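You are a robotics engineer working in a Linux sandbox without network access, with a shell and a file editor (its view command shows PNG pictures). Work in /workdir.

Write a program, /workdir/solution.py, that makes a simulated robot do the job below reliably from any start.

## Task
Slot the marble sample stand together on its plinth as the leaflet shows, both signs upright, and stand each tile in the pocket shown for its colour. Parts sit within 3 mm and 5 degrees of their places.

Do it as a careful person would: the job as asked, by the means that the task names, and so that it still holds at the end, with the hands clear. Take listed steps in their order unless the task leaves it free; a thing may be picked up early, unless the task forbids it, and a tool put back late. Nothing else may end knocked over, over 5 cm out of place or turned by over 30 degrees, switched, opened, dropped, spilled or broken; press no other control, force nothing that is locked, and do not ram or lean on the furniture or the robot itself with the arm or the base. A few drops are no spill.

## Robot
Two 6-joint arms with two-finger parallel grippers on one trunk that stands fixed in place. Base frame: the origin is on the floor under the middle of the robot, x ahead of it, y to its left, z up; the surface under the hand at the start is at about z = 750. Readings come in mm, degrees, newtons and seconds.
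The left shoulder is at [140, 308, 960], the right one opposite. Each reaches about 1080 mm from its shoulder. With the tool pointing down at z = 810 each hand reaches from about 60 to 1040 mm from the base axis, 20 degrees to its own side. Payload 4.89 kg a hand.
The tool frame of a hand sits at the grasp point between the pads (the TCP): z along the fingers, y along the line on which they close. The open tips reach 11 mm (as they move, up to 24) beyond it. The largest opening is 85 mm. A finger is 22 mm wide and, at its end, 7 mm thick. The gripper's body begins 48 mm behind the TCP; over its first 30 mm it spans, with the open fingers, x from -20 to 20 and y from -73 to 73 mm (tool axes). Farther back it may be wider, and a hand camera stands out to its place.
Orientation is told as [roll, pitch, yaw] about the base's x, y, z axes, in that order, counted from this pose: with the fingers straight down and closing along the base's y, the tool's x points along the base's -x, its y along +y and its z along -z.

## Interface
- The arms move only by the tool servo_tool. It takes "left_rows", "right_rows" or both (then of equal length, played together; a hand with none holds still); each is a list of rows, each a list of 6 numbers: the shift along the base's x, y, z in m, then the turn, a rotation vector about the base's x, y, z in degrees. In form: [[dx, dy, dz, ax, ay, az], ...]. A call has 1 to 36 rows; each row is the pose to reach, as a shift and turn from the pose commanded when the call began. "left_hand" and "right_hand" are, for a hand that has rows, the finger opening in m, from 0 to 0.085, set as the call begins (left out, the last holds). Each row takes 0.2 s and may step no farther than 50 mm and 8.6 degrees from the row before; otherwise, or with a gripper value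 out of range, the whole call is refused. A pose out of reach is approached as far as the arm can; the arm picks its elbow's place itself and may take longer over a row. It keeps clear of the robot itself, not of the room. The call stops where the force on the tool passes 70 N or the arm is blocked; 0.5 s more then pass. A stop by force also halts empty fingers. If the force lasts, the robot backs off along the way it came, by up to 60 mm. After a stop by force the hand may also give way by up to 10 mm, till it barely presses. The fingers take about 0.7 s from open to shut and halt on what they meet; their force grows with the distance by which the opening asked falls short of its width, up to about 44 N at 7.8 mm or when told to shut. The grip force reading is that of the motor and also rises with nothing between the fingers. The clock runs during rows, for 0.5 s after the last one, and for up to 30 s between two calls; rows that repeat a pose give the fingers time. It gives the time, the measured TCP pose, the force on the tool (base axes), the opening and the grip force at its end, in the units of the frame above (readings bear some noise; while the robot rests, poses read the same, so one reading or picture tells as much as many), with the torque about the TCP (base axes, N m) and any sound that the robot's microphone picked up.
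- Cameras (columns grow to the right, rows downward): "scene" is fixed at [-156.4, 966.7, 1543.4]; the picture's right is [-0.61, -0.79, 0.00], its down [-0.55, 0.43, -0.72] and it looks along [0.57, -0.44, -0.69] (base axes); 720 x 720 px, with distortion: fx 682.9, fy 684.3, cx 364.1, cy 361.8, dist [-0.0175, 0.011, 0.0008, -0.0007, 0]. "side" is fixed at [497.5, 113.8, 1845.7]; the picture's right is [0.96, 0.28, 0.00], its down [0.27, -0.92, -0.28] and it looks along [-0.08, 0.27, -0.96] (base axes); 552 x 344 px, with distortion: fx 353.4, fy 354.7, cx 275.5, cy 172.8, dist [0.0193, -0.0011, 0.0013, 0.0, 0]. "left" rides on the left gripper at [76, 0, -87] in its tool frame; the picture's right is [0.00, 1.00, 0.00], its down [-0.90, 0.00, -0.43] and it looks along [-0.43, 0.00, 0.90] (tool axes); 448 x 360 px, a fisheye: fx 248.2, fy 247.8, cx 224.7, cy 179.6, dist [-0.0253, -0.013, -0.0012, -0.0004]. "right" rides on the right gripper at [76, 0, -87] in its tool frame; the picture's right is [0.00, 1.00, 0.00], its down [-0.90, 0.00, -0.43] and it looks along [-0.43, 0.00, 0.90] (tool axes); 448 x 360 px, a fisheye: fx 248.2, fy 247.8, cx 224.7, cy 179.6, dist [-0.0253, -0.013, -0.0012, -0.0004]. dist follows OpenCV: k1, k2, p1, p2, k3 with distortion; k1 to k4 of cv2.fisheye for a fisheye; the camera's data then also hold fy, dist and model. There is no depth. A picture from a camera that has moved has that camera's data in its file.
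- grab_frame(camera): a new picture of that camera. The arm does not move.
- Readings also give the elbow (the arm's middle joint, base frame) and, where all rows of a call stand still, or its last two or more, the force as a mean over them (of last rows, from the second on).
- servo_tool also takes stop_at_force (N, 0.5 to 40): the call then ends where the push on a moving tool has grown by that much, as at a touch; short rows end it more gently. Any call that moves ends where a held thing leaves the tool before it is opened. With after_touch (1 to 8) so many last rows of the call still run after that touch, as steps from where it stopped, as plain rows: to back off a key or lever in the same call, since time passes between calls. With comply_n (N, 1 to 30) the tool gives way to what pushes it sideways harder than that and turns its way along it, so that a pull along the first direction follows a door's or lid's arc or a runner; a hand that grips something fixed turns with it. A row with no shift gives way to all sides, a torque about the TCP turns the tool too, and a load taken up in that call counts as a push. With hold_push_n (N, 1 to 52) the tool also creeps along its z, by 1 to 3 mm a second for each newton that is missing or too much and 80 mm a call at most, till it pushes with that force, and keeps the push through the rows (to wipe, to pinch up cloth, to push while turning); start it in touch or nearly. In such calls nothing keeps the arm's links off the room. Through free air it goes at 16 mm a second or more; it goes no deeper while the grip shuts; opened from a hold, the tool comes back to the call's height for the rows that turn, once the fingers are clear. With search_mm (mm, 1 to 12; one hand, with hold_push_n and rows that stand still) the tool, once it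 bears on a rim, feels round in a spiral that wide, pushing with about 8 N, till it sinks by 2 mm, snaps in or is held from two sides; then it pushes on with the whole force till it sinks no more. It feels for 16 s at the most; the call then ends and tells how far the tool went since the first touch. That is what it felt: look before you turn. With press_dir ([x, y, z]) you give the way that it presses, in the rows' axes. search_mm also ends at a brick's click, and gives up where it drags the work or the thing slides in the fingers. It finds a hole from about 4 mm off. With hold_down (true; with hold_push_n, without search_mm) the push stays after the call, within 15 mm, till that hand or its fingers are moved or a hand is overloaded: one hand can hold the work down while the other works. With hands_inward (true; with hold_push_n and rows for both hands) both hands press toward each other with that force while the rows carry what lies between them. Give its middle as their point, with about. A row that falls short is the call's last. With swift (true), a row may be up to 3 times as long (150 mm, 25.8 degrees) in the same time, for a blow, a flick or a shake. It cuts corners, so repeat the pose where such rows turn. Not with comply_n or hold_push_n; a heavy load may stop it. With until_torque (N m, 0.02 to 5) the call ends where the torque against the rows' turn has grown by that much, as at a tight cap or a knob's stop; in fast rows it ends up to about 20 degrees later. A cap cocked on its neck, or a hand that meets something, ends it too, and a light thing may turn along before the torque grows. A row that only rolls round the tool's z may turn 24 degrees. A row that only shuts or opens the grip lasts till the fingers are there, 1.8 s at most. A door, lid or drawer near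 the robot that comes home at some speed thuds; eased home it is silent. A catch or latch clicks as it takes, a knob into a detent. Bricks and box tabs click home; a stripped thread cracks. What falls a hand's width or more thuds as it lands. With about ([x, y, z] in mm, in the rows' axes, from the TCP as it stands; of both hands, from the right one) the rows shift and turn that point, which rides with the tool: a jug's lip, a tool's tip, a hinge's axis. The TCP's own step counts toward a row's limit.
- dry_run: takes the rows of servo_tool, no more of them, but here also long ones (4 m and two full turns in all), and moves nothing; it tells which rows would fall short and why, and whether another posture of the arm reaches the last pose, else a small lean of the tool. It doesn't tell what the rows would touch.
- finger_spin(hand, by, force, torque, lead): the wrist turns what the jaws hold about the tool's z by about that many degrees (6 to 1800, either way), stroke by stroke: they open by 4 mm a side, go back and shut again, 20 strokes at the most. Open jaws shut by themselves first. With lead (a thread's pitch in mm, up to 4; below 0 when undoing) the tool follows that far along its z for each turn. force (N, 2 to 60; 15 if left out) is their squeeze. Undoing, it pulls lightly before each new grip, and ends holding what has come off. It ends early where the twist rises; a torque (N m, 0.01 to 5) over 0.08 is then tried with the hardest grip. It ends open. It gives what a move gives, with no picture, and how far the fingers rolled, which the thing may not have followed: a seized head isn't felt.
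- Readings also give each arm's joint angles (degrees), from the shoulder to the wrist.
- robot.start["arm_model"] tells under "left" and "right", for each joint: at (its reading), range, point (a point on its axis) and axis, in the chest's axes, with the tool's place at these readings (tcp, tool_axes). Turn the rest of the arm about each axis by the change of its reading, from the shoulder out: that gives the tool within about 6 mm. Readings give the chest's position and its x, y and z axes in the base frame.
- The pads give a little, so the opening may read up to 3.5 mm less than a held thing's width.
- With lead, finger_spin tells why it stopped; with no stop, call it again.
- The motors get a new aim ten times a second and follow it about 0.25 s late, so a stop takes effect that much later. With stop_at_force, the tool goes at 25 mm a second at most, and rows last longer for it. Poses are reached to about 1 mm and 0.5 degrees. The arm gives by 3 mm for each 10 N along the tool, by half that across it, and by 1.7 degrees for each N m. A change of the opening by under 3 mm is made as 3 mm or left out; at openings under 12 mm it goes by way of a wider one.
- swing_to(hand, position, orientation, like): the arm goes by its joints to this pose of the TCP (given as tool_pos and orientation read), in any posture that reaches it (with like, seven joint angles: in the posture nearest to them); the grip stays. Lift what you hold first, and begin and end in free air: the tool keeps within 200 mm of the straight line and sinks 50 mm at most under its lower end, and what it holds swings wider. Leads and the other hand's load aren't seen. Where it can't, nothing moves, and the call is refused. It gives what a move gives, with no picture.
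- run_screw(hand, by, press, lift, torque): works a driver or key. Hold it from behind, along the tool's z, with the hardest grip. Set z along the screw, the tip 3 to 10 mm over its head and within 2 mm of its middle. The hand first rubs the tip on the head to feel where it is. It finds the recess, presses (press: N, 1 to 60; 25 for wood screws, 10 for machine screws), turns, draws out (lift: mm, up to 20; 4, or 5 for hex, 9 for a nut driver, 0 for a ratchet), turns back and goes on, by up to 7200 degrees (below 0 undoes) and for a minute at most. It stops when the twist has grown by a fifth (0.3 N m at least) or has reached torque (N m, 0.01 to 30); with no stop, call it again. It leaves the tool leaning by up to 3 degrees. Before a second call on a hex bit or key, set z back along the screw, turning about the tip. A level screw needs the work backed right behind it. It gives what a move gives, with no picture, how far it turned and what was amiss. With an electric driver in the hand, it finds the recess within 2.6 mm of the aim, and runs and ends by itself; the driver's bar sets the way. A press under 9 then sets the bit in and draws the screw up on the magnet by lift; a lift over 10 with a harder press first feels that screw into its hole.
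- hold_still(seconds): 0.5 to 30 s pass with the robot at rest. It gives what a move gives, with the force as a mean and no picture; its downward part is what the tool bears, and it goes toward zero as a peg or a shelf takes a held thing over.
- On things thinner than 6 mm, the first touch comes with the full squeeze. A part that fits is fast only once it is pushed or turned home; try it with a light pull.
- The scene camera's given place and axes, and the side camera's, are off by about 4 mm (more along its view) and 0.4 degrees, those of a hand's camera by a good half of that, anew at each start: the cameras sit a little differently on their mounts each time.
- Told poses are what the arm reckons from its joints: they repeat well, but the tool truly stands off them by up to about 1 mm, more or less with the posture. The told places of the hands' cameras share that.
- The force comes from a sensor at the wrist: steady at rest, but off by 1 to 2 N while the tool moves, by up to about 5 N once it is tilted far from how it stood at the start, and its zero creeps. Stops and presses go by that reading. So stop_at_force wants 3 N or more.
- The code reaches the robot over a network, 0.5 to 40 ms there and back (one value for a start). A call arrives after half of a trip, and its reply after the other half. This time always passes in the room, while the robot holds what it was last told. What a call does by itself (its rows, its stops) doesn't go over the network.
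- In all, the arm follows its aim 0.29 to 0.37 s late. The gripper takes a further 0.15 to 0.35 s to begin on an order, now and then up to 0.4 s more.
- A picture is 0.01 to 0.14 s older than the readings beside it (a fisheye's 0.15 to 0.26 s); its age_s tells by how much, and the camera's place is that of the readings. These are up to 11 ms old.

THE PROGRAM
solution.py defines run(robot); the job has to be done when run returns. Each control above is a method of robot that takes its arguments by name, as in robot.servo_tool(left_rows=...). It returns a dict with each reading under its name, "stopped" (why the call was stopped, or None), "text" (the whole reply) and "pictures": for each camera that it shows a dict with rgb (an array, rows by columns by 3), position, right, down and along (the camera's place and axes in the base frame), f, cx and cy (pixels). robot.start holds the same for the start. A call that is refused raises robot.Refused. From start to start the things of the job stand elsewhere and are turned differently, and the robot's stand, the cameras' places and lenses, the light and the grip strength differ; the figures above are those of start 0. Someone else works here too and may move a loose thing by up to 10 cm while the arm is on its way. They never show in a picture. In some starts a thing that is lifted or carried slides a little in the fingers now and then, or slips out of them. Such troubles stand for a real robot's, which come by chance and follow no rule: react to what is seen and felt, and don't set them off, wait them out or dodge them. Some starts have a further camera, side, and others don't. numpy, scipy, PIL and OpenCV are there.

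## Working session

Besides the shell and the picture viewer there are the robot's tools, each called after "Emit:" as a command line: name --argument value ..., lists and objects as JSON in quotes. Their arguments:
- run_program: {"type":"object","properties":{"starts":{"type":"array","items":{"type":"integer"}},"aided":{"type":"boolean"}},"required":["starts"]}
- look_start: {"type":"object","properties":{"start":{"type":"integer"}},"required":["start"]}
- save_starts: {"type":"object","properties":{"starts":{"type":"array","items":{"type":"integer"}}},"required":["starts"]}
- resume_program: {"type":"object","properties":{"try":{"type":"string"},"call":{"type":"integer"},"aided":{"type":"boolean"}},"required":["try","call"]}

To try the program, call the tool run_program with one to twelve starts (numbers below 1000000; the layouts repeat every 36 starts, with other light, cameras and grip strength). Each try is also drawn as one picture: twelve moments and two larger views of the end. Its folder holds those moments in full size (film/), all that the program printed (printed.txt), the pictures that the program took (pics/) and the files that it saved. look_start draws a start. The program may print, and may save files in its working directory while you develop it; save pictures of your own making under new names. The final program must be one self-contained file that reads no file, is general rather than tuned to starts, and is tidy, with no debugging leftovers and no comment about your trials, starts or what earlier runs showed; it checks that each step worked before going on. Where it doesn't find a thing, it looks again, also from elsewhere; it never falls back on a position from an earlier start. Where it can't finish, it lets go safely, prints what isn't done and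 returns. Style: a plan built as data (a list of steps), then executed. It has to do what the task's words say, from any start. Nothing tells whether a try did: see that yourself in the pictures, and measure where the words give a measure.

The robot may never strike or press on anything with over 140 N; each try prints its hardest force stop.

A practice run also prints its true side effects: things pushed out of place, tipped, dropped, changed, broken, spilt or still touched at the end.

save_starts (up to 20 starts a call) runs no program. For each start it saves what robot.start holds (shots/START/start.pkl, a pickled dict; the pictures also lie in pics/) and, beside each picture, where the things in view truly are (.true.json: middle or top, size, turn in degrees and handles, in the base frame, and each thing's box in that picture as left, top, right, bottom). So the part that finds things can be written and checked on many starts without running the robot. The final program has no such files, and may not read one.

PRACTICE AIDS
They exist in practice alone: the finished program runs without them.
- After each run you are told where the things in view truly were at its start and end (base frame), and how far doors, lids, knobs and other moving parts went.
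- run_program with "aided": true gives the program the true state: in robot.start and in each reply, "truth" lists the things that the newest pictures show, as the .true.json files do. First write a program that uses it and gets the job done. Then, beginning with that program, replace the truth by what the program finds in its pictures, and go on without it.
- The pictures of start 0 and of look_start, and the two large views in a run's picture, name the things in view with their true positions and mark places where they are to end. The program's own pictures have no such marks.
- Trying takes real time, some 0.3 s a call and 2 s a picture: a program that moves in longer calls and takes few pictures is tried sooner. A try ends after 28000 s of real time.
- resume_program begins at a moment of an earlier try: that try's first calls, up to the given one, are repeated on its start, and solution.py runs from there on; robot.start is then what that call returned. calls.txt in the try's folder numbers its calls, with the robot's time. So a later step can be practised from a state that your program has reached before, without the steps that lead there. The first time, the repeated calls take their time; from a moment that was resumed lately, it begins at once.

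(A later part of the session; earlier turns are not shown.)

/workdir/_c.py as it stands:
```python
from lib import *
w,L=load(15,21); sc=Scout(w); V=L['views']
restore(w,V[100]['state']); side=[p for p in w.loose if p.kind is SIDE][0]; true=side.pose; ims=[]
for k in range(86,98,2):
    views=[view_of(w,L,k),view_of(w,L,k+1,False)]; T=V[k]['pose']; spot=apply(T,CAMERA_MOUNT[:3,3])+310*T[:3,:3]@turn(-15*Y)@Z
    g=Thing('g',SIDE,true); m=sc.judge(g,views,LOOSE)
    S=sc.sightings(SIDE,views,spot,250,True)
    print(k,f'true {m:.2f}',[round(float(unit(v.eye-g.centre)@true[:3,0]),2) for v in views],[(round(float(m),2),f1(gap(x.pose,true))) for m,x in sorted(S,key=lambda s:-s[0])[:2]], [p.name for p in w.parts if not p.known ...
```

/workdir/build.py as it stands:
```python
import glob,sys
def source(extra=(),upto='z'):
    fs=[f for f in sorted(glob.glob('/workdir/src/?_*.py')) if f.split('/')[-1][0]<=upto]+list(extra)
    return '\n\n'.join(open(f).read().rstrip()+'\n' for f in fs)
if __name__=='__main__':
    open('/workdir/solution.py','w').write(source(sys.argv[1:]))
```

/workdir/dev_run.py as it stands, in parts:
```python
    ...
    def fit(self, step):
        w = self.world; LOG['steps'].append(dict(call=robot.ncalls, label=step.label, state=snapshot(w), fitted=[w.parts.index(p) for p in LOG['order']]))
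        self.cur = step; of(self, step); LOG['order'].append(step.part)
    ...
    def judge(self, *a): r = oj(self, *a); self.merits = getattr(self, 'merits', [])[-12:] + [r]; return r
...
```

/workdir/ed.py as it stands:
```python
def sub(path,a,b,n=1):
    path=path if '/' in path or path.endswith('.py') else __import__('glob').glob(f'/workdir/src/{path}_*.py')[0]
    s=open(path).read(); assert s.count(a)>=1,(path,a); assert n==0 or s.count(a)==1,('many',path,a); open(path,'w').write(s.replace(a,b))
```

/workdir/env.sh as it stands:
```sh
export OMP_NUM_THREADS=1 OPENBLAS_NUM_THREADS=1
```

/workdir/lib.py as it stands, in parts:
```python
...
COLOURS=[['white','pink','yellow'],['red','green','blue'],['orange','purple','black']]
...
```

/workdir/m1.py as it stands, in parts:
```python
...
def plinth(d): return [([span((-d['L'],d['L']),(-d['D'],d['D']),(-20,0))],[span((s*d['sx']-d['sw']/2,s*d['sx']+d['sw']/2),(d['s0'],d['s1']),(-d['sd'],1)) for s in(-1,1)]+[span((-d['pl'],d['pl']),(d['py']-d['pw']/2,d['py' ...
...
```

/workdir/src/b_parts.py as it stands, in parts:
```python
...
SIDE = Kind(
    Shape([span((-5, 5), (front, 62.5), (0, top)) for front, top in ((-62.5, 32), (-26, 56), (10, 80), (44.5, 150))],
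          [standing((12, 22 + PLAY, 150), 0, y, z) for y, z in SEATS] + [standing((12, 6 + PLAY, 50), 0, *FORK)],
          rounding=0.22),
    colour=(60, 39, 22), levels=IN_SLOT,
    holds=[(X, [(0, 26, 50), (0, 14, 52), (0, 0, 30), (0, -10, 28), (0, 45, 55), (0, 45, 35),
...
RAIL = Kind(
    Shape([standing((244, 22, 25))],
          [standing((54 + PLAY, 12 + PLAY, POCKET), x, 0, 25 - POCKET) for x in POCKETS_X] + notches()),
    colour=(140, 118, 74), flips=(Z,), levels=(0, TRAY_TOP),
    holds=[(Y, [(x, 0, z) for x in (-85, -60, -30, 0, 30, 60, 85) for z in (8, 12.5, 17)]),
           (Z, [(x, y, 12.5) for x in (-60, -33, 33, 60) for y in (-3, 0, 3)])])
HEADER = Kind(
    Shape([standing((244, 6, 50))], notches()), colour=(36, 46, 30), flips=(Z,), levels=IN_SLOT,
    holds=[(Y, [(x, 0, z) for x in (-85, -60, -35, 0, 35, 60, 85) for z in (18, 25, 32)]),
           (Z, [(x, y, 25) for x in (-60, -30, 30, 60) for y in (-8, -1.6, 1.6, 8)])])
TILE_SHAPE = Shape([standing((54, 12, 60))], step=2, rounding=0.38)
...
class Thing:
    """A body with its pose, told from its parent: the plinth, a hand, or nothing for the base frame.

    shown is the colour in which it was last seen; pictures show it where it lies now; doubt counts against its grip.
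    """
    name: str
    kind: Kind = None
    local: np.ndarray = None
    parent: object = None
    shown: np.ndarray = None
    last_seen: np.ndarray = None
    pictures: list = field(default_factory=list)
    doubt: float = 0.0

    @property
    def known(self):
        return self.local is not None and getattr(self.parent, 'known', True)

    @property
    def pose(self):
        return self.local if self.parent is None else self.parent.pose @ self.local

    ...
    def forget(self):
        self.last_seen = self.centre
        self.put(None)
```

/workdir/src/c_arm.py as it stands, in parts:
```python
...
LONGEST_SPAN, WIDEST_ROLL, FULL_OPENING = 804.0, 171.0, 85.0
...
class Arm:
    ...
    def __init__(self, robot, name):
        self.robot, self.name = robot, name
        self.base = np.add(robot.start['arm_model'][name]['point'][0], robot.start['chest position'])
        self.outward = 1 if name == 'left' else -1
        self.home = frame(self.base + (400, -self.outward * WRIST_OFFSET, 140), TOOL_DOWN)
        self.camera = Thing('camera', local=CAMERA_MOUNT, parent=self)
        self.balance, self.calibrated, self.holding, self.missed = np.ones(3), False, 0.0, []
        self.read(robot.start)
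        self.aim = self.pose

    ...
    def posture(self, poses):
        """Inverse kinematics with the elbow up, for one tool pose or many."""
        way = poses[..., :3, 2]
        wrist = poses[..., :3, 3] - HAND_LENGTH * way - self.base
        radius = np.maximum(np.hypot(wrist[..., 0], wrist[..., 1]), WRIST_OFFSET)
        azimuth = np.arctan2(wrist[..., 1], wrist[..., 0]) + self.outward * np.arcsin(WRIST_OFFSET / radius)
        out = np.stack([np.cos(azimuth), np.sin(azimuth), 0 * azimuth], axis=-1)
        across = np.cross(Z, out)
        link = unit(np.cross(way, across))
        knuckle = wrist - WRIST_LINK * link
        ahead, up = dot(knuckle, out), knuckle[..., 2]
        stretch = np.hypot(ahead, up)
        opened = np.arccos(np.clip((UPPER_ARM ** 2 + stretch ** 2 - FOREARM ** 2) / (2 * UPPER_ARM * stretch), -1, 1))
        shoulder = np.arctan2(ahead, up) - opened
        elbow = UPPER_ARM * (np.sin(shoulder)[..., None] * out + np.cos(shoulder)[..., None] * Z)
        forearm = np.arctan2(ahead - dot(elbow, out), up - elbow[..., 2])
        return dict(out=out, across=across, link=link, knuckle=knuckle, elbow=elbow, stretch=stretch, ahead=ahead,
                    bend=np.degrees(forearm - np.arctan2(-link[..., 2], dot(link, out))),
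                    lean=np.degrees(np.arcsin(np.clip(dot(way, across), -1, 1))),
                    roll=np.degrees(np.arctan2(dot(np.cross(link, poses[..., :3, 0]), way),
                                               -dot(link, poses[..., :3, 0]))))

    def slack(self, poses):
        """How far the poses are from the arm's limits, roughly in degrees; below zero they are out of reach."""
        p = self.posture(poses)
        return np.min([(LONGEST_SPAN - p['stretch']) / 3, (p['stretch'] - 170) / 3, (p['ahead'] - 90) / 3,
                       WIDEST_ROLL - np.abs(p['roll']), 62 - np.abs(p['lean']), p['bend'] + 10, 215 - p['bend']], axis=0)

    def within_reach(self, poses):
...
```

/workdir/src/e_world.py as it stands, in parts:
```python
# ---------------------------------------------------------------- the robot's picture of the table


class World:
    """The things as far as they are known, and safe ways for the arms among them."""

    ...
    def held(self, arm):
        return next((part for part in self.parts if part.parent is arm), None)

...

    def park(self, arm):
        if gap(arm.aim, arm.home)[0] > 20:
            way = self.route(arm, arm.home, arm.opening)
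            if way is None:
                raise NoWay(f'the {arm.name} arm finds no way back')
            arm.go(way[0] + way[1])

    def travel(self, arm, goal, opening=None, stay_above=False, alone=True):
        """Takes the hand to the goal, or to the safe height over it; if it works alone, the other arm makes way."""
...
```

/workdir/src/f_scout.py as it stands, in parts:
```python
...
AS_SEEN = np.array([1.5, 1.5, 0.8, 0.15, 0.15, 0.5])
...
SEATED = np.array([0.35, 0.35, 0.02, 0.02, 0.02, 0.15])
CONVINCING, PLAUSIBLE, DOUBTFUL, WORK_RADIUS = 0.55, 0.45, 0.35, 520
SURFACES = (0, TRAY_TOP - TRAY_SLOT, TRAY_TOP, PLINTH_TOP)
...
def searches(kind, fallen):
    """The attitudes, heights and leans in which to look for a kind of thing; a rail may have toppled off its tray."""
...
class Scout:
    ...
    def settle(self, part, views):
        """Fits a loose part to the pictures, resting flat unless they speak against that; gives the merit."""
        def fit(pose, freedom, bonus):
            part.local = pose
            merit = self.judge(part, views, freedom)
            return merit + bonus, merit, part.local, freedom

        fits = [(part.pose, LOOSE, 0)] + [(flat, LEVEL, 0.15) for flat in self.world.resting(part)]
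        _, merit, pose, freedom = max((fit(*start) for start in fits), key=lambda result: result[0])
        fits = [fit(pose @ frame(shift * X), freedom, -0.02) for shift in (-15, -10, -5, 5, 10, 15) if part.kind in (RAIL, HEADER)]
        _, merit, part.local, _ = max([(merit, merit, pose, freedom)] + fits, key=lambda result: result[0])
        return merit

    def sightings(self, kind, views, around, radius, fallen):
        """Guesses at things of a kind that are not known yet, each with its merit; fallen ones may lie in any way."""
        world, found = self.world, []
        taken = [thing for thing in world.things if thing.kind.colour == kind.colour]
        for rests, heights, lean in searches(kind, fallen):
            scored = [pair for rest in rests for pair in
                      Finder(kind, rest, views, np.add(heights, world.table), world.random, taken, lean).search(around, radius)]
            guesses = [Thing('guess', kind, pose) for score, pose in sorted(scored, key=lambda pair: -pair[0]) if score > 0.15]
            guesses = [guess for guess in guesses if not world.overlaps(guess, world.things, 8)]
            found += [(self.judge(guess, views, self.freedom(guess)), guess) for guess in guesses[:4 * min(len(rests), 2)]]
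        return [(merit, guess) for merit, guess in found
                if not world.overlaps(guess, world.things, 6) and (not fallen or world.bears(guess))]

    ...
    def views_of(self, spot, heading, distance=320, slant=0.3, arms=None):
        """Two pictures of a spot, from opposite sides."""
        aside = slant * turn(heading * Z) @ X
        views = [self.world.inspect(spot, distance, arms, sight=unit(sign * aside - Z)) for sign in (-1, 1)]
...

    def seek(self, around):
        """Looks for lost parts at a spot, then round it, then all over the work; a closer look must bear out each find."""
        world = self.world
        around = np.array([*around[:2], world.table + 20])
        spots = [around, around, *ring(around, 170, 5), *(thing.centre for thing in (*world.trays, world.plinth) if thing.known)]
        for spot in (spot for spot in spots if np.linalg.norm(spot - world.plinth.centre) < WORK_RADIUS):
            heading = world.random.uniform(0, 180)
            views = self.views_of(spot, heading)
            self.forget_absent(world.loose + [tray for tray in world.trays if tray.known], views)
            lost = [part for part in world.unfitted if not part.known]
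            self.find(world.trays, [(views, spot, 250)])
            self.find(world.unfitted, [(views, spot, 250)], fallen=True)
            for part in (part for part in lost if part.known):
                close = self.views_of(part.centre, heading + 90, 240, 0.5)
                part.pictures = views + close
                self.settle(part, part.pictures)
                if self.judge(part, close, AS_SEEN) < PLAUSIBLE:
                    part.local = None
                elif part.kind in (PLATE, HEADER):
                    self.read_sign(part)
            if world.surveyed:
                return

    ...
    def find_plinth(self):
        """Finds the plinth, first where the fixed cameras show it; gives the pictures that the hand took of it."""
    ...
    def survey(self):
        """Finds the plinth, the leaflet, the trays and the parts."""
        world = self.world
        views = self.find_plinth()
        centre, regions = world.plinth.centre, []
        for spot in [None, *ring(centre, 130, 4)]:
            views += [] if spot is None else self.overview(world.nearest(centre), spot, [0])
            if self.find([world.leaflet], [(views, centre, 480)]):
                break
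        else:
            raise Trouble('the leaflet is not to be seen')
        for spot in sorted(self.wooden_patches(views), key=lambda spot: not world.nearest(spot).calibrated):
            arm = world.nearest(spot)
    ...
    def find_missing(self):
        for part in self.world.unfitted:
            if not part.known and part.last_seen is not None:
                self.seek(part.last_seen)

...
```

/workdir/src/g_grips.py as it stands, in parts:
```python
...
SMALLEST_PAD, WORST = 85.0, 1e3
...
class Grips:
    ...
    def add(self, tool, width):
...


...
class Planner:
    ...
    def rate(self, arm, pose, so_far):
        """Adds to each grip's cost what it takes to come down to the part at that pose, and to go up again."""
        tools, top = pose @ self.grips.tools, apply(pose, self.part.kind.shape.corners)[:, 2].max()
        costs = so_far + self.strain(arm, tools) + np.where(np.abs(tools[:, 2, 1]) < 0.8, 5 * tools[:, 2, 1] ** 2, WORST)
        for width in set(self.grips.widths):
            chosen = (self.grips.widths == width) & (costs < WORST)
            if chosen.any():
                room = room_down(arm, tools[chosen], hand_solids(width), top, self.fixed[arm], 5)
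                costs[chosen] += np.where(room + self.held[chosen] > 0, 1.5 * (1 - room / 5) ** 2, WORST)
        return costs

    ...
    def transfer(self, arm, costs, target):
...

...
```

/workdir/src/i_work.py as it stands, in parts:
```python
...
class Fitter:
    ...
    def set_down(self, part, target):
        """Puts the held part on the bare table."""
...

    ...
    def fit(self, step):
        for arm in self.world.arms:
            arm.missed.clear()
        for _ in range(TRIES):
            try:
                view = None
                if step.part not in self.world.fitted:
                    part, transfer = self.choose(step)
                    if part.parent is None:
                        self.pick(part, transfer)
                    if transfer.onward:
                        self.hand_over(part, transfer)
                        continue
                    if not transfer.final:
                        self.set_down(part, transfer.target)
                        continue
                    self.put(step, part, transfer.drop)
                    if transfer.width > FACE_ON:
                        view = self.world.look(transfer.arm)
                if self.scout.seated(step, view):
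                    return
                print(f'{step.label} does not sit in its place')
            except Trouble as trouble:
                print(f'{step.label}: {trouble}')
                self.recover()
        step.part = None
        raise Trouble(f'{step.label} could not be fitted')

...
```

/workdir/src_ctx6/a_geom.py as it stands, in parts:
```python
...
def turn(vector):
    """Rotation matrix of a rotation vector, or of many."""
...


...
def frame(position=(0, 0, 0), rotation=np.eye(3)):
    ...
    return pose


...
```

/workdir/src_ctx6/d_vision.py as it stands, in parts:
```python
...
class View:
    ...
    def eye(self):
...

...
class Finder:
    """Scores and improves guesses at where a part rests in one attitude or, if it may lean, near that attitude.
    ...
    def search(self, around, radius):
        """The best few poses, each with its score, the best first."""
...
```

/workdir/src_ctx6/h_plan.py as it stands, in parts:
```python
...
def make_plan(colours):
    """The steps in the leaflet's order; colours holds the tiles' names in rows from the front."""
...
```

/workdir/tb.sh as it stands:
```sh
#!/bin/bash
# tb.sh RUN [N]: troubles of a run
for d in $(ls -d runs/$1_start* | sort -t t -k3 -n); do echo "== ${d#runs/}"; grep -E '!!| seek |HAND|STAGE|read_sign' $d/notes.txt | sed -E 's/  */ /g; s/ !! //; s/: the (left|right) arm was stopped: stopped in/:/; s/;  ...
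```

```bash
cd /workdir && python - <<'EOF'
from ed import sub
# outward limit and first move
sub('c','''        self.outward = 1 if name == 'left' else -1
''','''        self.outward, self.widest = 1 if name == 'left' else -1, 180.0
''')
sub('c','''elbow=elbow, stretch=stretch, ahead=ahead,
                    bend=''','''elbow=elbow, stretch=stretch, ahead=ahead,
                    swung=self.outward * np.degrees(azimuth),
                    bend=''')
sub('c','''(p['ahead'] - 90) / 3,
                       WIDEST_ROLL''','''(p['ahead'] - 90) / 3,
                       3 * (self.widest - p['swung']), WIDEST_ROLL''')
sub('c','''62 - np.abs(p['lean']), p['bend'] + 10, 215 - p['bend']], axis=0)''','''62 - np.abs(p['lean']),
                       p['bend'] + 10, 215 - p['bend']], axis=0)''')
sub('e','''    def park(self, arm):''','''    def face_ahead(self):
        """Swings the arms in before they stretch out, since the room beside the robot is not known."""
        for arm in self.arms:
            swung = arm.posture(arm.aim)['swung']
            if swung > NARROW_SWING:
                self.travel(arm, frame(arm.base, turn(-arm.outward * swung * Z)) @ frame(-arm.base) @ arm.aim, alone=False)

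    def keep_to_work(self):
        """Keeps the arms from swinging out farther than the work needs."""
        for arm in self.arms:
            x, y, _ = self.plinth.centre - arm.base
            edge = np.arctan2(arm.outward * y, x) + np.arcsin(min(WORK_RADIUS / np.hypot(x, y), 1))
            arm.widest = max(np.degrees(edge) + 10, NARROW_SWING)

    def park(self, arm):''')
sub('e','''# ---------------------------------------------------------------- the robot's picture of the table

''','''# ---------------------------------------------------------------- the robot's picture of the table

WORK_RADIUS, NARROW_SWING = 520.0, 15.0

''')
sub('f','CONVINCING, PLAUSIBLE, DOUBTFUL, WORK_RADIUS = 0.55, 0.45, 0.35, 520','CONVINCING, PLAUSIBLE, DOUBTFUL = 0.55, 0.45, 0.35')
sub('f','''        views = self.find_plinth()
''','''        world.face_ahead()
        views = self.find_plinth()
        world.keep_to_work()
''')
# last seen
sub('b','''    last_seen: np.ndarray = None''','''    last_seen: object = None''')
sub('b','''        self.last_seen = self.centre''','''        self.last_seen = Thing(self.name, self.kind, self.pose)''')
sub('f','''self.seek(part.last_seen)''','''self.seek(part.last_seen.centre)''')
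sub('f','''        for rests, heights, lean in searches(kind, fallen):
            scored = [pair for rest in rests for pair in
                      Finder(kind, rest, views, np.add(heights, world.table), world.random, taken, lean).search(around, radius)]
''','''        wide = [(rests, np.add(heights, world.table), lean, (around, radius)) for rests, heights, lean in searches(kind, fallen)]
        narrow = [([max(kind.attitudes, key=lambda rest: rest[2, :3] @ was.pose[2, :3])],
                   was.heights.min() + np.arange(-14, 25, 2), 12, (was.centre, 40))
                  for part in world.parts if part.kind is kind and not part.known for was in [part.last_seen] if was]
        for rests, heights, lean, where in wide + narrow:
            scored = [pair for rest in rests for pair in Finder(kind, rest, views, heights, world.random, taken, lean).search(*where)]
''')
sub('f','''        fits = [fit(pose @ frame(shift * X), freedom, -0.02) for shift in (-15, -10, -5, 5, 10, 15) if part.kind in (RAIL, HEADER)]
''','''        along = np.eye(3)[part.kind.shape.size[:2].argmax()]
        fits = [fit(pose @ frame(shift * along), freedom, -0.02) for shift in (-15, -10, -5, 5, 10, 15)
                if part.kind.shape is not TILE_SHAPE]
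''')
sub('f','''            heading = world.random.uniform(0, 180)
            views = self.views_of(spot, heading)
''','''            views = self.views_of(spot, heading + 90 * k)
''')
sub('f','''        for spot in (spot for spot in spots if np.linalg.norm(spot - world.plinth.centre) < WORK_RADIUS):
''','''        heading = world.random.uniform(0, 180)
        for k, spot in enumerate(spot for spot in spots if np.linalg.norm(spot - world.plinth.centre) < WORK_RADIUS):
''')
sub('f','''                close = self.views_of(part.centre, heading + 90, 240, 0.5)
                part.pictures = views + close
                self.settle(part, part.pictures)
                if self.judge(part, close, AS_SEEN) < PLAUSIBLE:
                    part.local = None
''','''                part.pictures = views
                if not self.look_closely(part, heading + 90 * k + 90):
                    part.local = None
''')
sub('f','''    def seek(self, around):''','''    def look_closely(self, part, heading=0.0):
        """Fits a loose part to two more pictures, of its faces if it stands; tells whether they bear it out."""
        x, y, z = part.pose[:3, part.kind.shape.size.argmin()]
        close = self.views_of(part.centre, heading if abs(z) > 0.7 else np.degrees(np.arctan2(y, x)), 240, 0.5)
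        part.pictures = part.pictures + close
        self.settle(part, part.pictures)
        return self.judge(part, close, AS_SEEN) > PLAUSIBLE

    def seek(self, around):''')
sub('i','''                        self.set_down(part, transfer.target)
                        continue
''','''                        self.set_down(part, transfer.target)
                        if not self.scout.look_closely(part):
                            part.forget()
                        continue
''')
sub('g','''                costs[chosen] += np.where(room + self.held[chosen] > 0, 1.5 * (1 - room / 5) ** 2, WORST)
''','''                room += self.held[chosen]
                costs[chosen] += np.where(room > -0.8, 1.5 * (1 - room / 5) ** 2 + 20 * np.maximum(-room, 0), WORST)
''')
sub('_c.py','''    g=Thing('g',SIDE,true)''','''    w.parts[w.parts.index(side)].last_seen=Thing('x',SIDE,w.plinth.pose@make_plan(COLOURS)[2].place)
    g=Thing('g',SIDE,true)''')
EOF
. ./env.sh; python _c.py
```

```text
86 true 0.57 [-0.12, 0.02] [(0.6, '(3.7 2.2)'), (0.51, '(16.6 4.1)')] ['side']
88 true 0.54 [-0.35, 0.3] [(0.75, '(3.6 2.9)'), (0.63, '(223.5 117.7)')] ['side']
90 true 0.68 [0.26, 0.42] [(0.58, '(4.8 2.3)'), (0.46, '(294.5 176.1)')] []
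92 true 0.46 [-0.43, -0.31] [(0.7, '(3.8 3.0)'), (0.48, '(7.0 5.5)')] ['side']
94 true 0.72 [-0.4, -0.63] [(0.74, '(3.9 2.8)'), (0.72, '(4.2 4.0)')] ['side']
96 true 0.67 [-0.09, 0.12] [(0.7, '(5.6 4.6)'), (0.69, '(2.5 2.8)')] ['side']
```

```bash
cd /workdir && . ./env.sh && timeout 500 python _p.py 15 all 0 16 21 2>&1 | cut -c1-200; python build.py dev_log.py dev_drop.py dev_run.py
```

```text
16 lF1|rF1|lF3|lF1|rF0|lF0|lF0|rF1|lF0|lF5|lF1|lF1|lF5|lF0|lF0|lF11| 446s
Traceback (most recent call last):
  File "/workdir/_p.py", line 20, in choose
    try: p,t=oc(step)
             ~~^^^^^^
  File "/tmp/sol_7320.py", line 1834, in choose
    raise NoWay(f'no way is found to take {step.label}')
lib.NoWay: no way is found to take the back rail

During handling of the above exception, another exception occurred:

Traceback (most recent call last):
  File "/workdir/_p.py", line 29, in <module>
    for st in plan: f.fit(st); f.notes.append('|')
                    ~~~~~^^^^
  File "/tmp/sol_7320.py", line 2004, in fit
    part, transfer = self.choose(step)
                     ~~~~~~~~~~~^^^^^^
  File "/workdir/_p.py", line 21, in choose
    except NoWay: f.notes.append('NOWAY'); raise KeyError
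                                           ^^^^^^^^^^^^^^
KeyError
```

Emit:
run_program --starts '[20,23,24,25,28,29]' --aided true

```text
start 20: the program ran to its end; ended at 1137 s after 612 calls; force stops 0; side effects: ms cheek1 was dropped, not set down; ms pink was dropped, not set down; ms blue was dropped, not set down; ms plate was dropped, not set down; ms green was dropped, not set down; ms rail2 was dropped, not set down; picture: runs/016_start20/film.png
truly, at the start (base frame, mm): slate plinth middle [781.0, -70.0, 760.0], turned -136.0 degrees; stepped side middle [1087.0, 178.0, 829.0], turned -135.0 degrees; stepped side middle [499.0, -344.0, 829.0], turned -140.0 degrees; sample rail middle [772.0, 158.0, 774.0], turned 68.0 degrees; white marble tile middle [655.0, -257.0, 784.0], turned -140.0 degrees; pink marble tile middle [992.0, 161.0, 784.0], turned -135.0 degrees; yellow marble tile middle [544.0, -273.0, 784.0], turned -140.0 degrees; sample rail middle [930.0, 195.0, 774.0], turned -135.0 degrees; red marble tile middle [974.0, 44.0, 784.0], turned -135.0 degrees; green marble tile middle [577.0, -165.0, 784.0], turned -140.0 degrees; blue marble tile middle [1042.0, 111.0, 784.0], turned -135.0 degrees; sample rail middle [542.0, -75.0, 774.0], turned -146.0 degrees; orange marble tile middle [583.0, -318.0, 784.0], turned -140.0 degrees; purple marble tile middle [616.0, -211.0, 784.0], turned -140.0 degrees; black marble tile middle [925.0, 94.0, 784.0], turned -135.0 degrees; header sign middle [640.0, -355.0, 779.0], turned -140.0 degrees
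truly, at the end (base frame, mm): slate plinth middle [781.0, -70.0, 760.0], turned -136.0 degrees; stepped side middle [707.0, -149.0, 833.0], turned -136.0 degrees; stepped side middle [862.0, 1.0, 833.0], turned -136.0 degrees; sample rail middle [754.0, -42.0, 787.0], turned -136.0 degrees; white marble tile middle [801.0, 4.0, 816.0], turned -136.0 degrees; pink marble tile middle [754.0, -42.0, 816.0], turned -135.0 degrees; yellow marble tile middle [707.0, -88.0, 816.0], turned -136.0 degrees; sample rail middle [779.0, -68.0, 811.0], turned -136.0 degrees; red marble tile middle [826.0, -21.0, 840.0], turned -136.0 degrees; green marble tile middle [779.0, -68.0, 840.0], turned 44.0 degrees; blue marble tile middle [732.0, -114.0, 840.0], turned -136.0 degrees; sample rail middle [804.0, -94.0, 835.0], turned -136.0 degrees; orange marble tile middle [852.0, -48.0, 864.0], turned 44.0 degrees; purple marble tile middle [804.0, -94.0, 864.0], turned 45.0 degrees; black marble tile middle [757.0, -140.0, 864.0], turned -136.0 degrees; header sign middle [822.0, -112.0, 911.0], turned 44.0 degrees
[1137s #612 v175] The stand is complete.

start 23: the program ran to its end; ended at 604 s after 308 calls; force stops 0; side effects: none; picture: runs/016_start23/film.png
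truly, at the start (base frame, mm): slate plinth middle [812.0, -56.0, 760.0], turned -136.0 degrees; stepped side middle [1098.0, 248.0, 829.0], turned -132.0 degrees; stepped side middle [531.0, -329.0, 829.0], turned -134.0 degrees; sample rail middle [898.0, 294.0, 774.0], turned -132.0 degrees; white marble tile middle [678.0, -228.0, 784.0], turned -134.0 degrees; pink marble tile middle [1004.0, 226.0, 784.0], turned -132.0 degrees; yellow marble tile middle [569.0, -254.0, 784.0], turned -134.0 degrees; sample rail middle [940.0, 256.0, 774.0], turned -132.0 degrees; red marble tile middle [993.0, 108.0, 784.0], turned -132.0 degrees; green marble tile middle [592.0, -144.0, 784.0], turned -134.0 degrees; blue marble tile middle [1056.0, 179.0, 784.0], turned -132.0 degrees; sample rail middle [436.0, -178.0, 774.0], turned 48.0 degrees; orange marble tile middle [612.0, -296.0, 784.0], turned -134.0 degrees; purple marble tile middle [635.0, -186.0, 784.0], turned -134.0 degrees; black marble tile middle [940.0, 155.0, 784.0], turned -132.0 degrees; header sign middle [672.0, -327.0, 779.0], turned -134.0 degrees
truly, at the end (base frame, mm): slate plinth middle [812.0, -56.0, 760.0], turned -136.0 degrees; stepped side middle [966.0, 15.0, 790.0], turned 141.0 degrees; stepped side middle [893.0, 15.0, 833.0], turned -136.0 degrees; sample rail middle [898.0, 294.0, 774.0], turned -132.0 degrees; white marble tile middle [678.0, -228.0, 784.0], turned -134.0 degrees; pink marble tile middle [1004.0, 226.0, 784.0], turned -132.0 degrees; yellow marble tile middle [569.0, -254.0, 784.0], turned -134.0 degrees; sample rail middle [940.0, 256.0, 774.0], turned -132.0 degrees; red marble tile middle [989.0, 111.0, 784.0], turned -132.0 degrees; green marble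 tile middle [592.0, -144.0, 784.0], turned -134.0 degrees; blue marble tile middle [1056.0, 179.0, 784.0], turned -132.0 degrees; sample rail middle [436.0, -178.0, 774.0], turned 48.0 degrees; orange marble tile middle [612.0, -296.0, 784.0], turned -134.0 degrees; purple marble tile middle [635.0, -186.0, 784.0], turned -134.0 degrees; black marble tile middle [940.0, 155.0, 784.0], turned -132.0 degrees; header sign middle [672.0, -327.0, 779.0], turned -134.0 degrees
[604s #308 v129] Not done: the right side, the front rail, the middle rail, the back rail, the header sign, the orange tile, the black tile, the purple tile, the red tile, the blue tile, the green tile, the white tile, the yellow tile, the pink tile

start 24: the program ran to its end; ended at 1777 s after 897 calls; force stops 0; side effects: ms plate was dropped, not set down; ms yellow was dropped, not set down; ms rail2 was dropped, not set down; ms purple was dropped, not set down; ms red was dropped, not set down; ms sign was dropped, not set down; picture: runs/016_start24/film.png
truly, at the start (base frame, mm): slate plinth middle [754.0, 60.0, 760.0], turned 132.0 degrees; stepped side middle [1046.0, 334.0, 829.0], turned -128.0 degrees; stepped side middle [520.0, -196.0, 829.0], turned -130.0 degrees; sample rail middle [864.0, 378.0, 774.0], turned 56.0 degrees; white marble tile middle [659.0, -85.0, 784.0], turned -130.0 degrees; pink marble tile middle [954.0, 304.0, 784.0], turned -128.0 degrees; yellow marble tile middle [552.0, -119.0, 784.0], turned -130.0 degrees; sample rail middle [887.0, 330.0, 774.0], turned -128.0 degrees; red marble tile middle [951.0, 186.0, 784.0], turned -128.0 degrees; green marble tile middle [567.0, -8.0, 784.0], turned -130.0 degrees; blue marble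 tile middle [1009.0, 261.0, 784.0], turned -128.0 degrees; sample rail middle [440.0, -14.0, 774.0], turned -102.0 degrees; orange marble tile middle [598.0, -158.0, 784.0], turned -130.0 degrees; purple marble tile middle [613.0, -46.0, 784.0], turned -130.0 degrees; black marble tile middle [895.0, 229.0, 784.0], turned -128.0 degrees; header sign middle [661.0, -184.0, 779.0], turned -130.0 degrees
truly, at the end (base frame, mm): slate plinth middle [754.0, 60.0, 760.0], turned 132.0 degrees; stepped side middle [822.0, -24.0, 833.0], turned 132.0 degrees; stepped side middle [676.0, 135.0, 833.0], turned 132.0 degrees; sample rail middle [755.0, 61.0, 811.0], turned -48.0 degrees; white marble tile middle [826.0, 37.0, 816.0], turned -48.0 degrees; pink marble tile middle [782.0, 85.0, 816.0], turned 133.0 degrees; yellow marble tile middle [737.0, 134.0, 816.0], turned -47.0 degrees; sample rail middle [729.0, 37.0, 835.0], turned 132.0 degrees; red marble tile middle [800.0, 11.0, 840.0], turned 132.0 degrees; green marble tile middle [755.0, 60.0, 840.0], turned 133.0 degrees; blue marble tile middle [711.0, 109.0, 840.0], turned 132.0 degrees; sample rail middle [782.0, 85.0, 787.0], turned 132.0 degrees; orange marble tile middle [773.0, -12.0, 864.0], turned 132.0 degrees; purple marble tile middle [729.0, 36.0, 864.0], turned -48.0 degrees; black marble tile middle [684.0, 85.0, 864.0], turned 133.0 degrees; header sign middle [710.0, 20.0, 911.0], turned -48.0 degrees

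start 25: the program ran to its end; ended at 1051 s after 579 calls; force stops 0; side effects: ms sign was dropped, not set down; ms rail1 was dropped, not set down; ms plate was dropped, not set down; ms green was dropped, not set down; ms purple was dropped, not set down; ms cheek0 was dropped, not set down; picture: runs/016_start25/film.png
truly, at the start (base frame, mm): slate plinth middle [440.0, 543.0, 760.0], turned -82.0 degrees; stepped side middle [470.0, 936.0, 829.0], turned -90.0 degrees; stepped side middle [461.0, 151.0, 829.0], turned -91.0 degrees; sample rail middle [291.0, 834.0, 774.0], turned -90.0 degrees; white marble tile middle [499.0, 326.0, 784.0], turned -91.0 degrees; pink marble tile middle [416.0, 855.0, 784.0], turned -90.0 degrees; yellow marble tile middle [437.0, 231.0, 784.0], turned -91.0 degrees; sample rail middle [348.0, 835.0, 774.0], turned -90.0 degrees; red marble tile middle [487.0, 761.0, 784.0], turned -90.0 degrees; green marble tile middle [379.0, 327.0, 784.0], turned -91.0 degrees; blue marble tile middle [486.0, 856.0, 784.0], turned -90.0 degrees; sample rail middle [300.0, 152.0, 774.0], turned -77.0 degrees; orange marble tile middle [497.0, 231.0, 784.0], turned -91.0 degrees; purple marble tile middle [439.0, 326.0, 784.0], turned -91.0 degrees; black marble tile middle [417.0, 760.0, 784.0], turned -90.0 degrees; header sign middle [563.0, 250.0, 779.0], turned -91.0 degrees
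truly, at the end (base frame, mm): slate plinth middle [440.0, 544.0, 760.0], turned -82.0 degrees; stepped side middle [461.0, 437.0, 833.0], turned -82.0 degrees; stepped side middle [432.0, 651.0, 833.0], turned -82.0 degrees; sample rail middle [403.0, 538.0, 787.0], turned -82.0 degrees; white marble tile middle [394.0, 604.0, 816.0], turned -82.0 degrees; pink marble tile middle [403.0, 538.0, 816.0], turned 97.0 degrees; yellow marble tile middle [412.0, 473.0, 816.0], turned 98.0 degrees; sample rail middle [438.0, 543.0, 811.0], turned 98.0 degrees; red marble tile middle [430.0, 609.0, 840.0], turned 98.0 degrees; green marble tile middle [438.0, 544.0, 840.0], turned 98.0 degrees; blue marble tile middle [447.0, 478.0, 840.0], turned 98.0 degrees; sample rail middle [474.0, 548.0, 835.0], turned 98.0 degrees; orange marble tile middle [465.0, 613.0, 864.0], turned -82.0 degrees; purple marble tile middle [474.0, 548.0, 864.0], turned -82.0 degrees; black marble tile middle [483.0, 483.0, 864.0], turned -82.0 degrees; header sign middle [499.0, 551.0, 911.0], turned 98.0 degrees
[1051s #579 v176] The stand is complete.

start 28: the program ran to its end; ended at 1533 s after 810 calls; force stops 0; side effects: ms red was dropped, not set down; ms purple was dropped, not set down; ms orange was dropped, not set down; ms cheek0 was dropped, not set down; picture: runs/016_start28/film.png
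truly, at the start (base frame, mm): slate plinth middle [574.0, 442.0, 760.0], turned 85.0 degrees; stepped side middle [568.0, 835.0, 829.0], turned -97.0 degrees; stepped side middle [566.0, 42.0, 829.0], turned -85.0 degrees; sample rail middle [378.0, 757.0, 774.0], turned -97.0 degrees; white marble tile middle [585.0, 219.0, 784.0], turned -85.0 degrees; pink marble tile middle [504.0, 762.0, 784.0], turned -97.0 degrees; yellow marble tile middle [534.0, 119.0, 784.0], turned -85.0 degrees; sample rail middle [434.0, 750.0, 774.0], turned -97.0 degrees; red marble tile middle [562.0, 660.0, 784.0], turned -97.0 degrees; green marble tile middle [465.0, 208.0, 784.0], turned -85.0 degrees; blue marble tile middle [574.0, 754.0, 784.0], turned -97.0 degrees; sample rail middle [413.0, 128.0, 774.0], turned -85.0 degrees; orange marble tile middle [594.0, 125.0, 784.0], turned -85.0 degrees; purple marble tile middle [525.0, 214.0, 784.0], turned -85.0 degrees; black marble tile middle [493.0, 668.0, 784.0], turned -97.0 degrees; header sign middle [657.0, 151.0, 779.0], turned -85.0 degrees
truly, at the end (base frame, mm): slate plinth middle [574.0, 442.0, 760.0], turned 85.0 degrees; stepped side middle [578.0, 550.0, 833.0], turned 85.0 degrees; stepped side middle [558.0, 335.0, 833.0], turned 85.0 degrees; sample rail middle [540.0, 445.0, 835.0], turned -95.0 degrees; white marble tile middle [606.0, 373.0, 816.0], turned 85.0 degrees; pink marble tile middle [612.0, 439.0, 816.0], turned -95.0 degrees; yellow marble tile middle [618.0, 505.0, 816.0], turned -96.0 degrees; sample rail middle [612.0, 439.0, 787.0], turned -95.0 degrees; red marble tile middle [570.0, 376.0, 840.0], turned 85.0 degrees; green marble tile middle [576.0, 442.0, 840.0], turned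 85.0 degrees; blue marble tile middle [582.0, 507.0, 840.0], turned -96.0 degrees; sample rail middle [576.0, 442.0, 811.0], turned -95.0 degrees; orange marble tile middle [535.0, 379.0, 864.0], turned 85.0 degrees; purple marble tile middle [540.0, 445.0, 864.0], turned 85.0 degrees; black marble tile middle [546.0, 510.0, 864.0], turned -95.0 degrees; header sign middle [516.0, 447.0, 911.0], turned 85.0 degrees

start 29: the program ran to its end; ended at 3873 s after 1878 calls; force stops 0; side effects: ms green on the floor; ms sign was dropped, not set down; ms green was dropped, not set down; ms orange was dropped, not set down; ms cheek0 was dropped, not set down; ms plate was dropped, not set down; picture: runs/016_start29/film.png
truly, at the start (base frame, mm): slate plinth middle [579.0, 449.0, 760.0], turned 57.0 degrees; stepped side middle [579.0, 847.0, 829.0], turned -92.0 degrees; stepped side middle [546.0, 41.0, 829.0], turned -86.0 degrees; sample rail middle [396.0, 754.0, 774.0], turned -92.0 degrees; white marble tile middle [570.0, 218.0, 784.0], turned -86.0 degrees; pink marble tile middle [521.0, 769.0, 784.0], turned -92.0 degrees; yellow marble tile middle [516.0, 119.0, 784.0], turned -86.0 degrees; sample rail middle [453.0, 752.0, 774.0], turned -92.0 degrees; red marble tile middle [588.0, 672.0, 784.0], turned -92.0 degrees; green marble tile middle [451.0, 210.0, 784.0], turned -86.0 degrees; blue marble tile middle [591.0, 767.0, 784.0], turned -92.0 degrees; sample rail middle [379.0, 80.0, 774.0], turned -68.0 degrees; orange marble tile middle [576.0, 123.0, 784.0], turned -86.0 degrees; purple marble tile middle [511.0, 214.0, 784.0], turned -86.0 degrees; black marble tile middle [518.0, 674.0, 784.0], turned -92.0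 degrees; header sign middle [640.0, 147.0, 779.0], turned -86.0 degrees
truly, at the end (base frame, mm): slate plinth middle [579.0, 449.0, 760.0], turned 57.0 degrees; stepped side middle [633.0, 543.0, 833.0], turned 57.0 degrees; stepped side middle [514.0, 363.0, 833.0], turned 56.0 degrees; sample rail middle [610.0, 428.0, 787.0], turned -124.0 degrees; white marble tile middle [574.0, 374.0, 816.0], turned -124.0 degrees; pink marble tile middle [610.0, 429.0, 816.0], turned -123.0 degrees; yellow marble tile middle [647.0, 483.0, 816.0], turned -124.0 degrees; sample rail middle [551.0, 468.0, 835.0], turned 56.0 degrees; red marble tile middle [545.0, 393.0, 840.0], turned -124.0 degrees; green marble tile middle [37.0, 552.0, 30.0], turned -141.0 degrees; blue marble tile middle [617.0, 503.0, 840.0], turned -124.0 degrees; sample rail middle [581.0, 448.0, 811.0], turned 56.0 degrees; orange marble tile middle [514.0, 414.0, 864.0], turned 56.0 degrees; purple marble tile middle [550.0, 468.0, 864.0], turned 57.0 degrees; black marble tile middle [587.0, 523.0, 864.0], turned -124.0 degrees; header sign middle [529.0, 481.0, 911.0], turned -124.0 degrees
```

```bash
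cd /workdir; for s in 24 28 29; do tail -c 600 runs/016_start$s/printed.txt; done; ./tb.sh 016 42 | cut -c1-100
```

```text
== 016_start20
[126s v14] brass plate: DEV DROP at (651.0 -96.5 948.6)
 [151s v19] read_sign (-0.9 0.3 26.5)(-0.2 180.0 -0.0)
 [151s v19] seek []
[209s v27] left side: DEV DROP at (801.1 -57.2 1011.0)
 [227s v31] seek []
[373s v51] middle rail: DEV DROP at (600.7 -74.5 944.3)
 [391s v55] seek []
[433s v61] back rail l STAGE c8.8 w25 drop0.0
[544s v75] header sign: DEV DROP at (640.4 -354.8 927.1)
 [572s v80] read_sign (-0.2 -0.8 -0.5)(0.0 0.0 0.1)
 [572s v80] seek []
[733s v107] red tile: red tile has slid, or its place has moved
[770s v113] blue tile: DEV DROP at (762.4 -93.1 989.6)
 [794s v117] seek []
[854s v125] green tile: DEV DROP at (763.5 -76.5 953.7)
 [887s v131] seek []
[887s v131] green tile l STAGE c9.6 w54 drop0.0
[1009s v155] pink tile l STAGE c6.3 w54 drop0.0
[1042s v157] pink tile: DEV DROP at (681.6 17.7 898.6)
 [1060s v161] seek []
[1060s v161] pink tile l STAGE c9.8 w54 drop0.0
[1137s v175] The stand is complete.
== 016_start23
[115s v14] brass plate: DEV DROP at (511.3 -219.3 881.9)
 [144s v19] read_sign (-0.3 -0.1 26.2)(-0.0 -180.0 0.0)
 [144s v19] seek []
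[244s v33] right side: DEV DROP at (987.1 130.8 1010.2)
 [260s v37] seek []
[260s v37] right side: no way is found to take right side
 [274s v41] seek []
[274s v41] right side: no way is found to take right side
 [303s v49] seek []
[303s v49] right side: no way is found to take right side
 [325s v55] seek []
[325s v55] right side: no way is found to take right side
 [355s v63] seek []
[355s v63] right side: no way is found to take right side
 [386s v71] seek []
[386s v71] right side: no way is found to take right side
 [402s v75] seek []
[402s v75] right side: no way is found to take right side
 [416s v79] seek []
[416s v79] right side: no way is found to take right side
 [428s v83] seek []
[428s v83] right side: no way is found to take right side
 [440s v87] seek []
[440s v87] right side: no way is found to take right side
 [470s v95] seek []
[470s v95] right side: no way is found to take right side
 [492s v101] seek []
[492s v101] right side: no way is found to take right side
 [504s v105] seek []
[504s v105] right side: no way is found to take right side
 [554s v117] seek []
[554s v117] right side: no way is found to take right side
 [569s v121] seek []
[569s v121] right side: no way is found to take right side
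 [582s v125] seek []
[582s v125] right side: no way is found to take right side
 [598s v129] seek []
[598s v129] right side: no way is found to take right side
[598s v129] GAVE UP right side could not be fitted
[598s v129] right side could not be fitted
[604s v129] Not done: right side, front rail, middle rail, back rail, header sign, orange tile, blac
== 016_start24
[112s v14] brass plate: DEV DROP at (570.3 -40.4 949.2)
 [134s v19] read_sign (-0.3 -0.3 26.0)(0.0 180.0 0.0)
 [134s v19] seek []
[134s v19] brass plate: no way is found to take brass plate
 [153s v24] read_sign (0.1 -0.1 -0.2)(0.0 0.0 0.0)
 [153s v24] seek []
[153s v24] brass plate: no way is found to take brass plate
 [180s v29] read_sign (-0.3 -0.1 -0.0)(0.0 -0.0 0.0)
 [180s v29] seek []
[180s v29] brass plate: no way is found to take brass plate
 [204s v34] read_sign (-0.2 -0.3 0.0)(0.0 -0.0 -0.0)
 [204s v34] seek []
[204s v34] brass plate: no way is found to take brass plate
 [223s v39] read_sign (0.2 -0.3 0.3)(0.0 0.0 0.0)
 [223s v39] seek []
[223s v39] brass plate: no way is found to take brass plate
 [247s v44] read_sign (0.4 -0.0 0.0)(0.0 0.0 0.0)
 [247s v44] seek []
[247s v44] brass plate: no way is found to take brass plate
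 [289s v53] read_sign (0.5 -0.0 -0.0)(0.0 0.0 0.0)
 [289s v53] seek []
[289s v53] brass plate: no way is found to take brass plate
 [310s v58] read_sign (0.4 0.1 0.1)(-0.0 0.0 0.0)
 [310s v58] seek []
[310s v58] brass plate: no way is found to take brass plate
 [331s v63] read_sign (-0.1 -0.2 0.3)(0.0 0.0 0.0)
 [331s v63] seek []
[331s v63] brass plate: no way is found to take brass plate
 [350s v68] read_sign (-0.1 -0.1 25.7)(-0.0 -180.0 -0.0)
 [350s v68] seek []
[350s v68] brass plate: no way is found to take brass plate
 [369s v73] read_sign (0.6 -0.1 25.8)(-0.0 180.0 0.0)
 [369s v73] seek []
[369s v73] brass plate: no way is found to take brass plate
 [387s v78] read_sign (-0.2 -0.2 0.2)(0.0 0.0 0.0)
 [387s v78] seek []
[387s v78] brass plate: no way is found to take brass plate
 [412s v83] read_sign (0.1 -0.3 0.1)(0.0 0.0 0.0)
 [412s v83] seek []
[412s v83] brass plate: no way is found to take brass plate
 [433s v88] read_sign (-0.1 -0.2 -0.2)(0.0 0.0 0.0)
 [433s v88] seek []
== 016_start25
[92s v10] brass plate: DEV DROP at (372.0 217.1 949.1)
 [116s v15] read_sign (0.1 0.0 26.1)(0.0 -180.0 -0.0)
 [116s v15] seek []
[166s v23] left side: DEV DROP at (469.8 935.5 944.0)
 [188s v27] seek []
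[286s v41] front rail: DEV DROP at (371.3 703.9 931.7)
 [302s v45] seek []
[310s v46] front rail: rail is not where it was
 [327s v50] seek []
[327s v50] front rail: left arm finds no free way
[372s v56] middle rail: left arm finds no free way
[372s v56] middle rail: left arm finds no free way
[372s v56] middle rail: left arm finds no free way
[372s v56] middle rail: left arm finds no free way
[372s v56] middle rail: left arm finds no free way
[372s v56] middle rail: left arm finds no free way
[372s v56] middle rail: left arm finds no free way
[372s v56] middle rail: left arm finds no free way
[372s v56] middle rail: left arm finds no free way
[372s v56] middle rail: left arm finds no free way
[484s v70] header sign: DEV DROP at (562.2 249.8 961.5)
 [508s v75] read_sign (-0.1 0.8 -0.2)(-0.0 -0.0 0.1)
 [508s v75] seek []
[528s v78] header sign: header sign has slid, or its place has moved
[628s v96] purple tile: DEV DROP at (439.0 326.6 951.8)
 [647s v100] seek []
[760s v120] green tile: DEV DROP at (429.1 508.3 929.8)
 [782s v124] seek []
[782s v124] green tile l STAGE c10.9 w54 drop0.0
[799s v126] green tile: row 16 (left hand): held thing left tool
 [819s v130] seek []
[819s v130] green tile l STAGE c10.9 w54 drop0.0
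[894s v146] white tile: white tile has slid, or its place has moved
[926s v152] yellow tile: DEV DROP at (419.6 392.5 893.2)
 [941s v156] seek []
[993s v164] pink tile: row 4 (left hand): held thing left tool
 [1008s v168] seek []
[1051s v176] The stand is complete.
== 016_start28
[87s v10] brass plate: DEV DROP at (536.6 231.6 949.2)
 [108s v15] read_sign (0.6 -0.4 -0.2)(0.0 0.1 -0.0)
 [108s v15] seek []
[108s v15] brass plate: no way is found to take brass plate
 [150s v24] read_sign (0.1 -0.2 -0.1)(0.0 -0.0 0.0)
 [150s v24] seek []
[150s v24] brass plate: no way is found to take brass plate
 [169s v29] read_sign (0.5 -0.2 26.2)(0.0 179.9 0.0)
 [169s v29] seek []
[169s v29] brass plate: no way is found to take brass plate
 [188s v34] read_sign (-0.7 -0.3 0.0)(0.0 0.0 -0.0)
 [188s v34] seek []
[188s v34] brass plate: no way is found to take brass plate
 [209s v39] read_sign (0.5 -0.2 -0.7)(0.0 0.1 0.0)
 [209s v39] seek []
[209s v39] brass plate: no way is found to take brass plate
 [229s v44] read_sign (-0.0 -0.1 0.5)(0.0 -0.0 -0.0)
 [229s v44] seek []
[229s v44] brass plate: no way is found to take brass plate
 [253s v49] read_sign (-0.4 -0.4 25.9)(0.0 -180.0 -0.0)
 [253s v49] seek []
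[253s v49] brass plate: no way is found to take brass plate
 [277s v54] read_sign (-0.0 -0.2 25.9)(0.0 -180.0 -0.0)
 [277s v54] seek []
[277s v54] brass plate: no way is found to take brass plate
 [317s v63] read_sign (0.1 -0.1 0.3)(0.0 0.1 0.0)
 [317s v63] seek []
[317s v63] brass plate: no way is found to take brass plate
 [341s v68] read_sign (-0.0 -0.3 26.0)(-0.0 179.9 0.0)
 [341s v68] seek []
[341s v68] brass plate: no way is found to take brass plate
 [361s v73] read_sign (0.5 -0.4 0.2)(0.0 -0.0 -0.0)
 [361s v73] seek []
[361s v73] brass plate: no way is found to take brass plate
 [383s v78] read_sign (-0.2 -0.3 26.1)(-0.0 179.9 0.0)
 [383s v78] seek []
[383s v78] brass plate: no way is found to take brass plate
 [404s v83] read_sign (-0.1 -0.2 26.1)(-0.0 180.0 0.0)
 [404s v83] seek []
[404s v83] brass plate: no way is found to take brass plate
 [424s v88] read_sign (-0.5 -0.3 26.2)(0.0 -180.0 -0.0)
 [424s v88] seek []
== 016_start29
[88s v10] brass plate: DEV DROP at (481.5 149.9 948.9)
 [111s v15] read_sign (-0.5 -0.1 25.0)(-0.0 -180.0 0.0)
 [111s v15] seek []
[111s v15] brass plate: no way is found to take brass plate
 [132s v20] read_sign (-0.6 -0.0 -0.3)(-0.0 -0.0 -0.0)
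 [132s v20] seek []
[132s v20] brass plate: no way is found to take brass plate
 [156s v25] read_sign (0.2 -0.1 -0.2)(-0.0 -0.0 0.0)
 [156s v25] seek []
[156s v25] brass plate: no way is found to take brass plate
 [183s v30] read_sign (0.1 0.1 -0.2)(-0.0 -0.1 0.0)
 [183s v30] seek []
[183s v30] brass plate: no way is found to take brass plate
 [212s v35] read_sign (0.2 -0.2 25.9)(0.0 179.9 0.0)
 [212s v35] seek []
[212s v35] brass plate: no way is found to take brass plate
 [236s v40] read_sign (0.0 0.0 25.8)(-0.0 -179.9 0.0)
 [236s v40] seek []
[236s v40] brass plate: no way is found to take brass plate
 [257s v45] read_sign (0.3 -0.2 26.3)(-0.0 -180.0 -0.0)
 [257s v45] seek []
[257s v45] brass plate: no way is found to take brass plate
 [279s v50] read_sign (-0.5 0.1 -0.7)(0.0 0.1 0.0)
 [279s v50] seek []
[279s v50] brass plate: no way is found to take brass plate
 [301s v55] read_sign (-0.0 -0.2 -0.3)(0.0 -0.0 -0.0)
 [301s v55] seek []
[301s v55] brass plate: no way is found to take brass plate
 [328s v60] read_sign (-0.8 0.1 25.8)(0.0 179.9 0.0)
 [328s v60] seek []
[328s v60] brass plate: no way is found to take brass plate
 [349s v65] read_sign (0.0 -0.1 -0.1)(0.0 -0.0 -0.0)
 [349s v65] seek []
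[349s v65] brass plate: no way is found to take brass plate
 [372s v70] read_sign (0.1 0.0 26.0)(0.0 179.9 -0.0)
 [372s v70] seek []
[372s v70] brass plate: no way is found to take brass plate
 [401s v75] read_sign (0.0 0.1 25.9)(0.0 -180.0 0.0)
 [401s v75] seek []
[401s v75] brass plate: no way is found to take brass plate
 [425s v80] read_sign (0.0 -0.1 0.7)(-0.0 0.1 0.0)
 [425s v80] seek []
```

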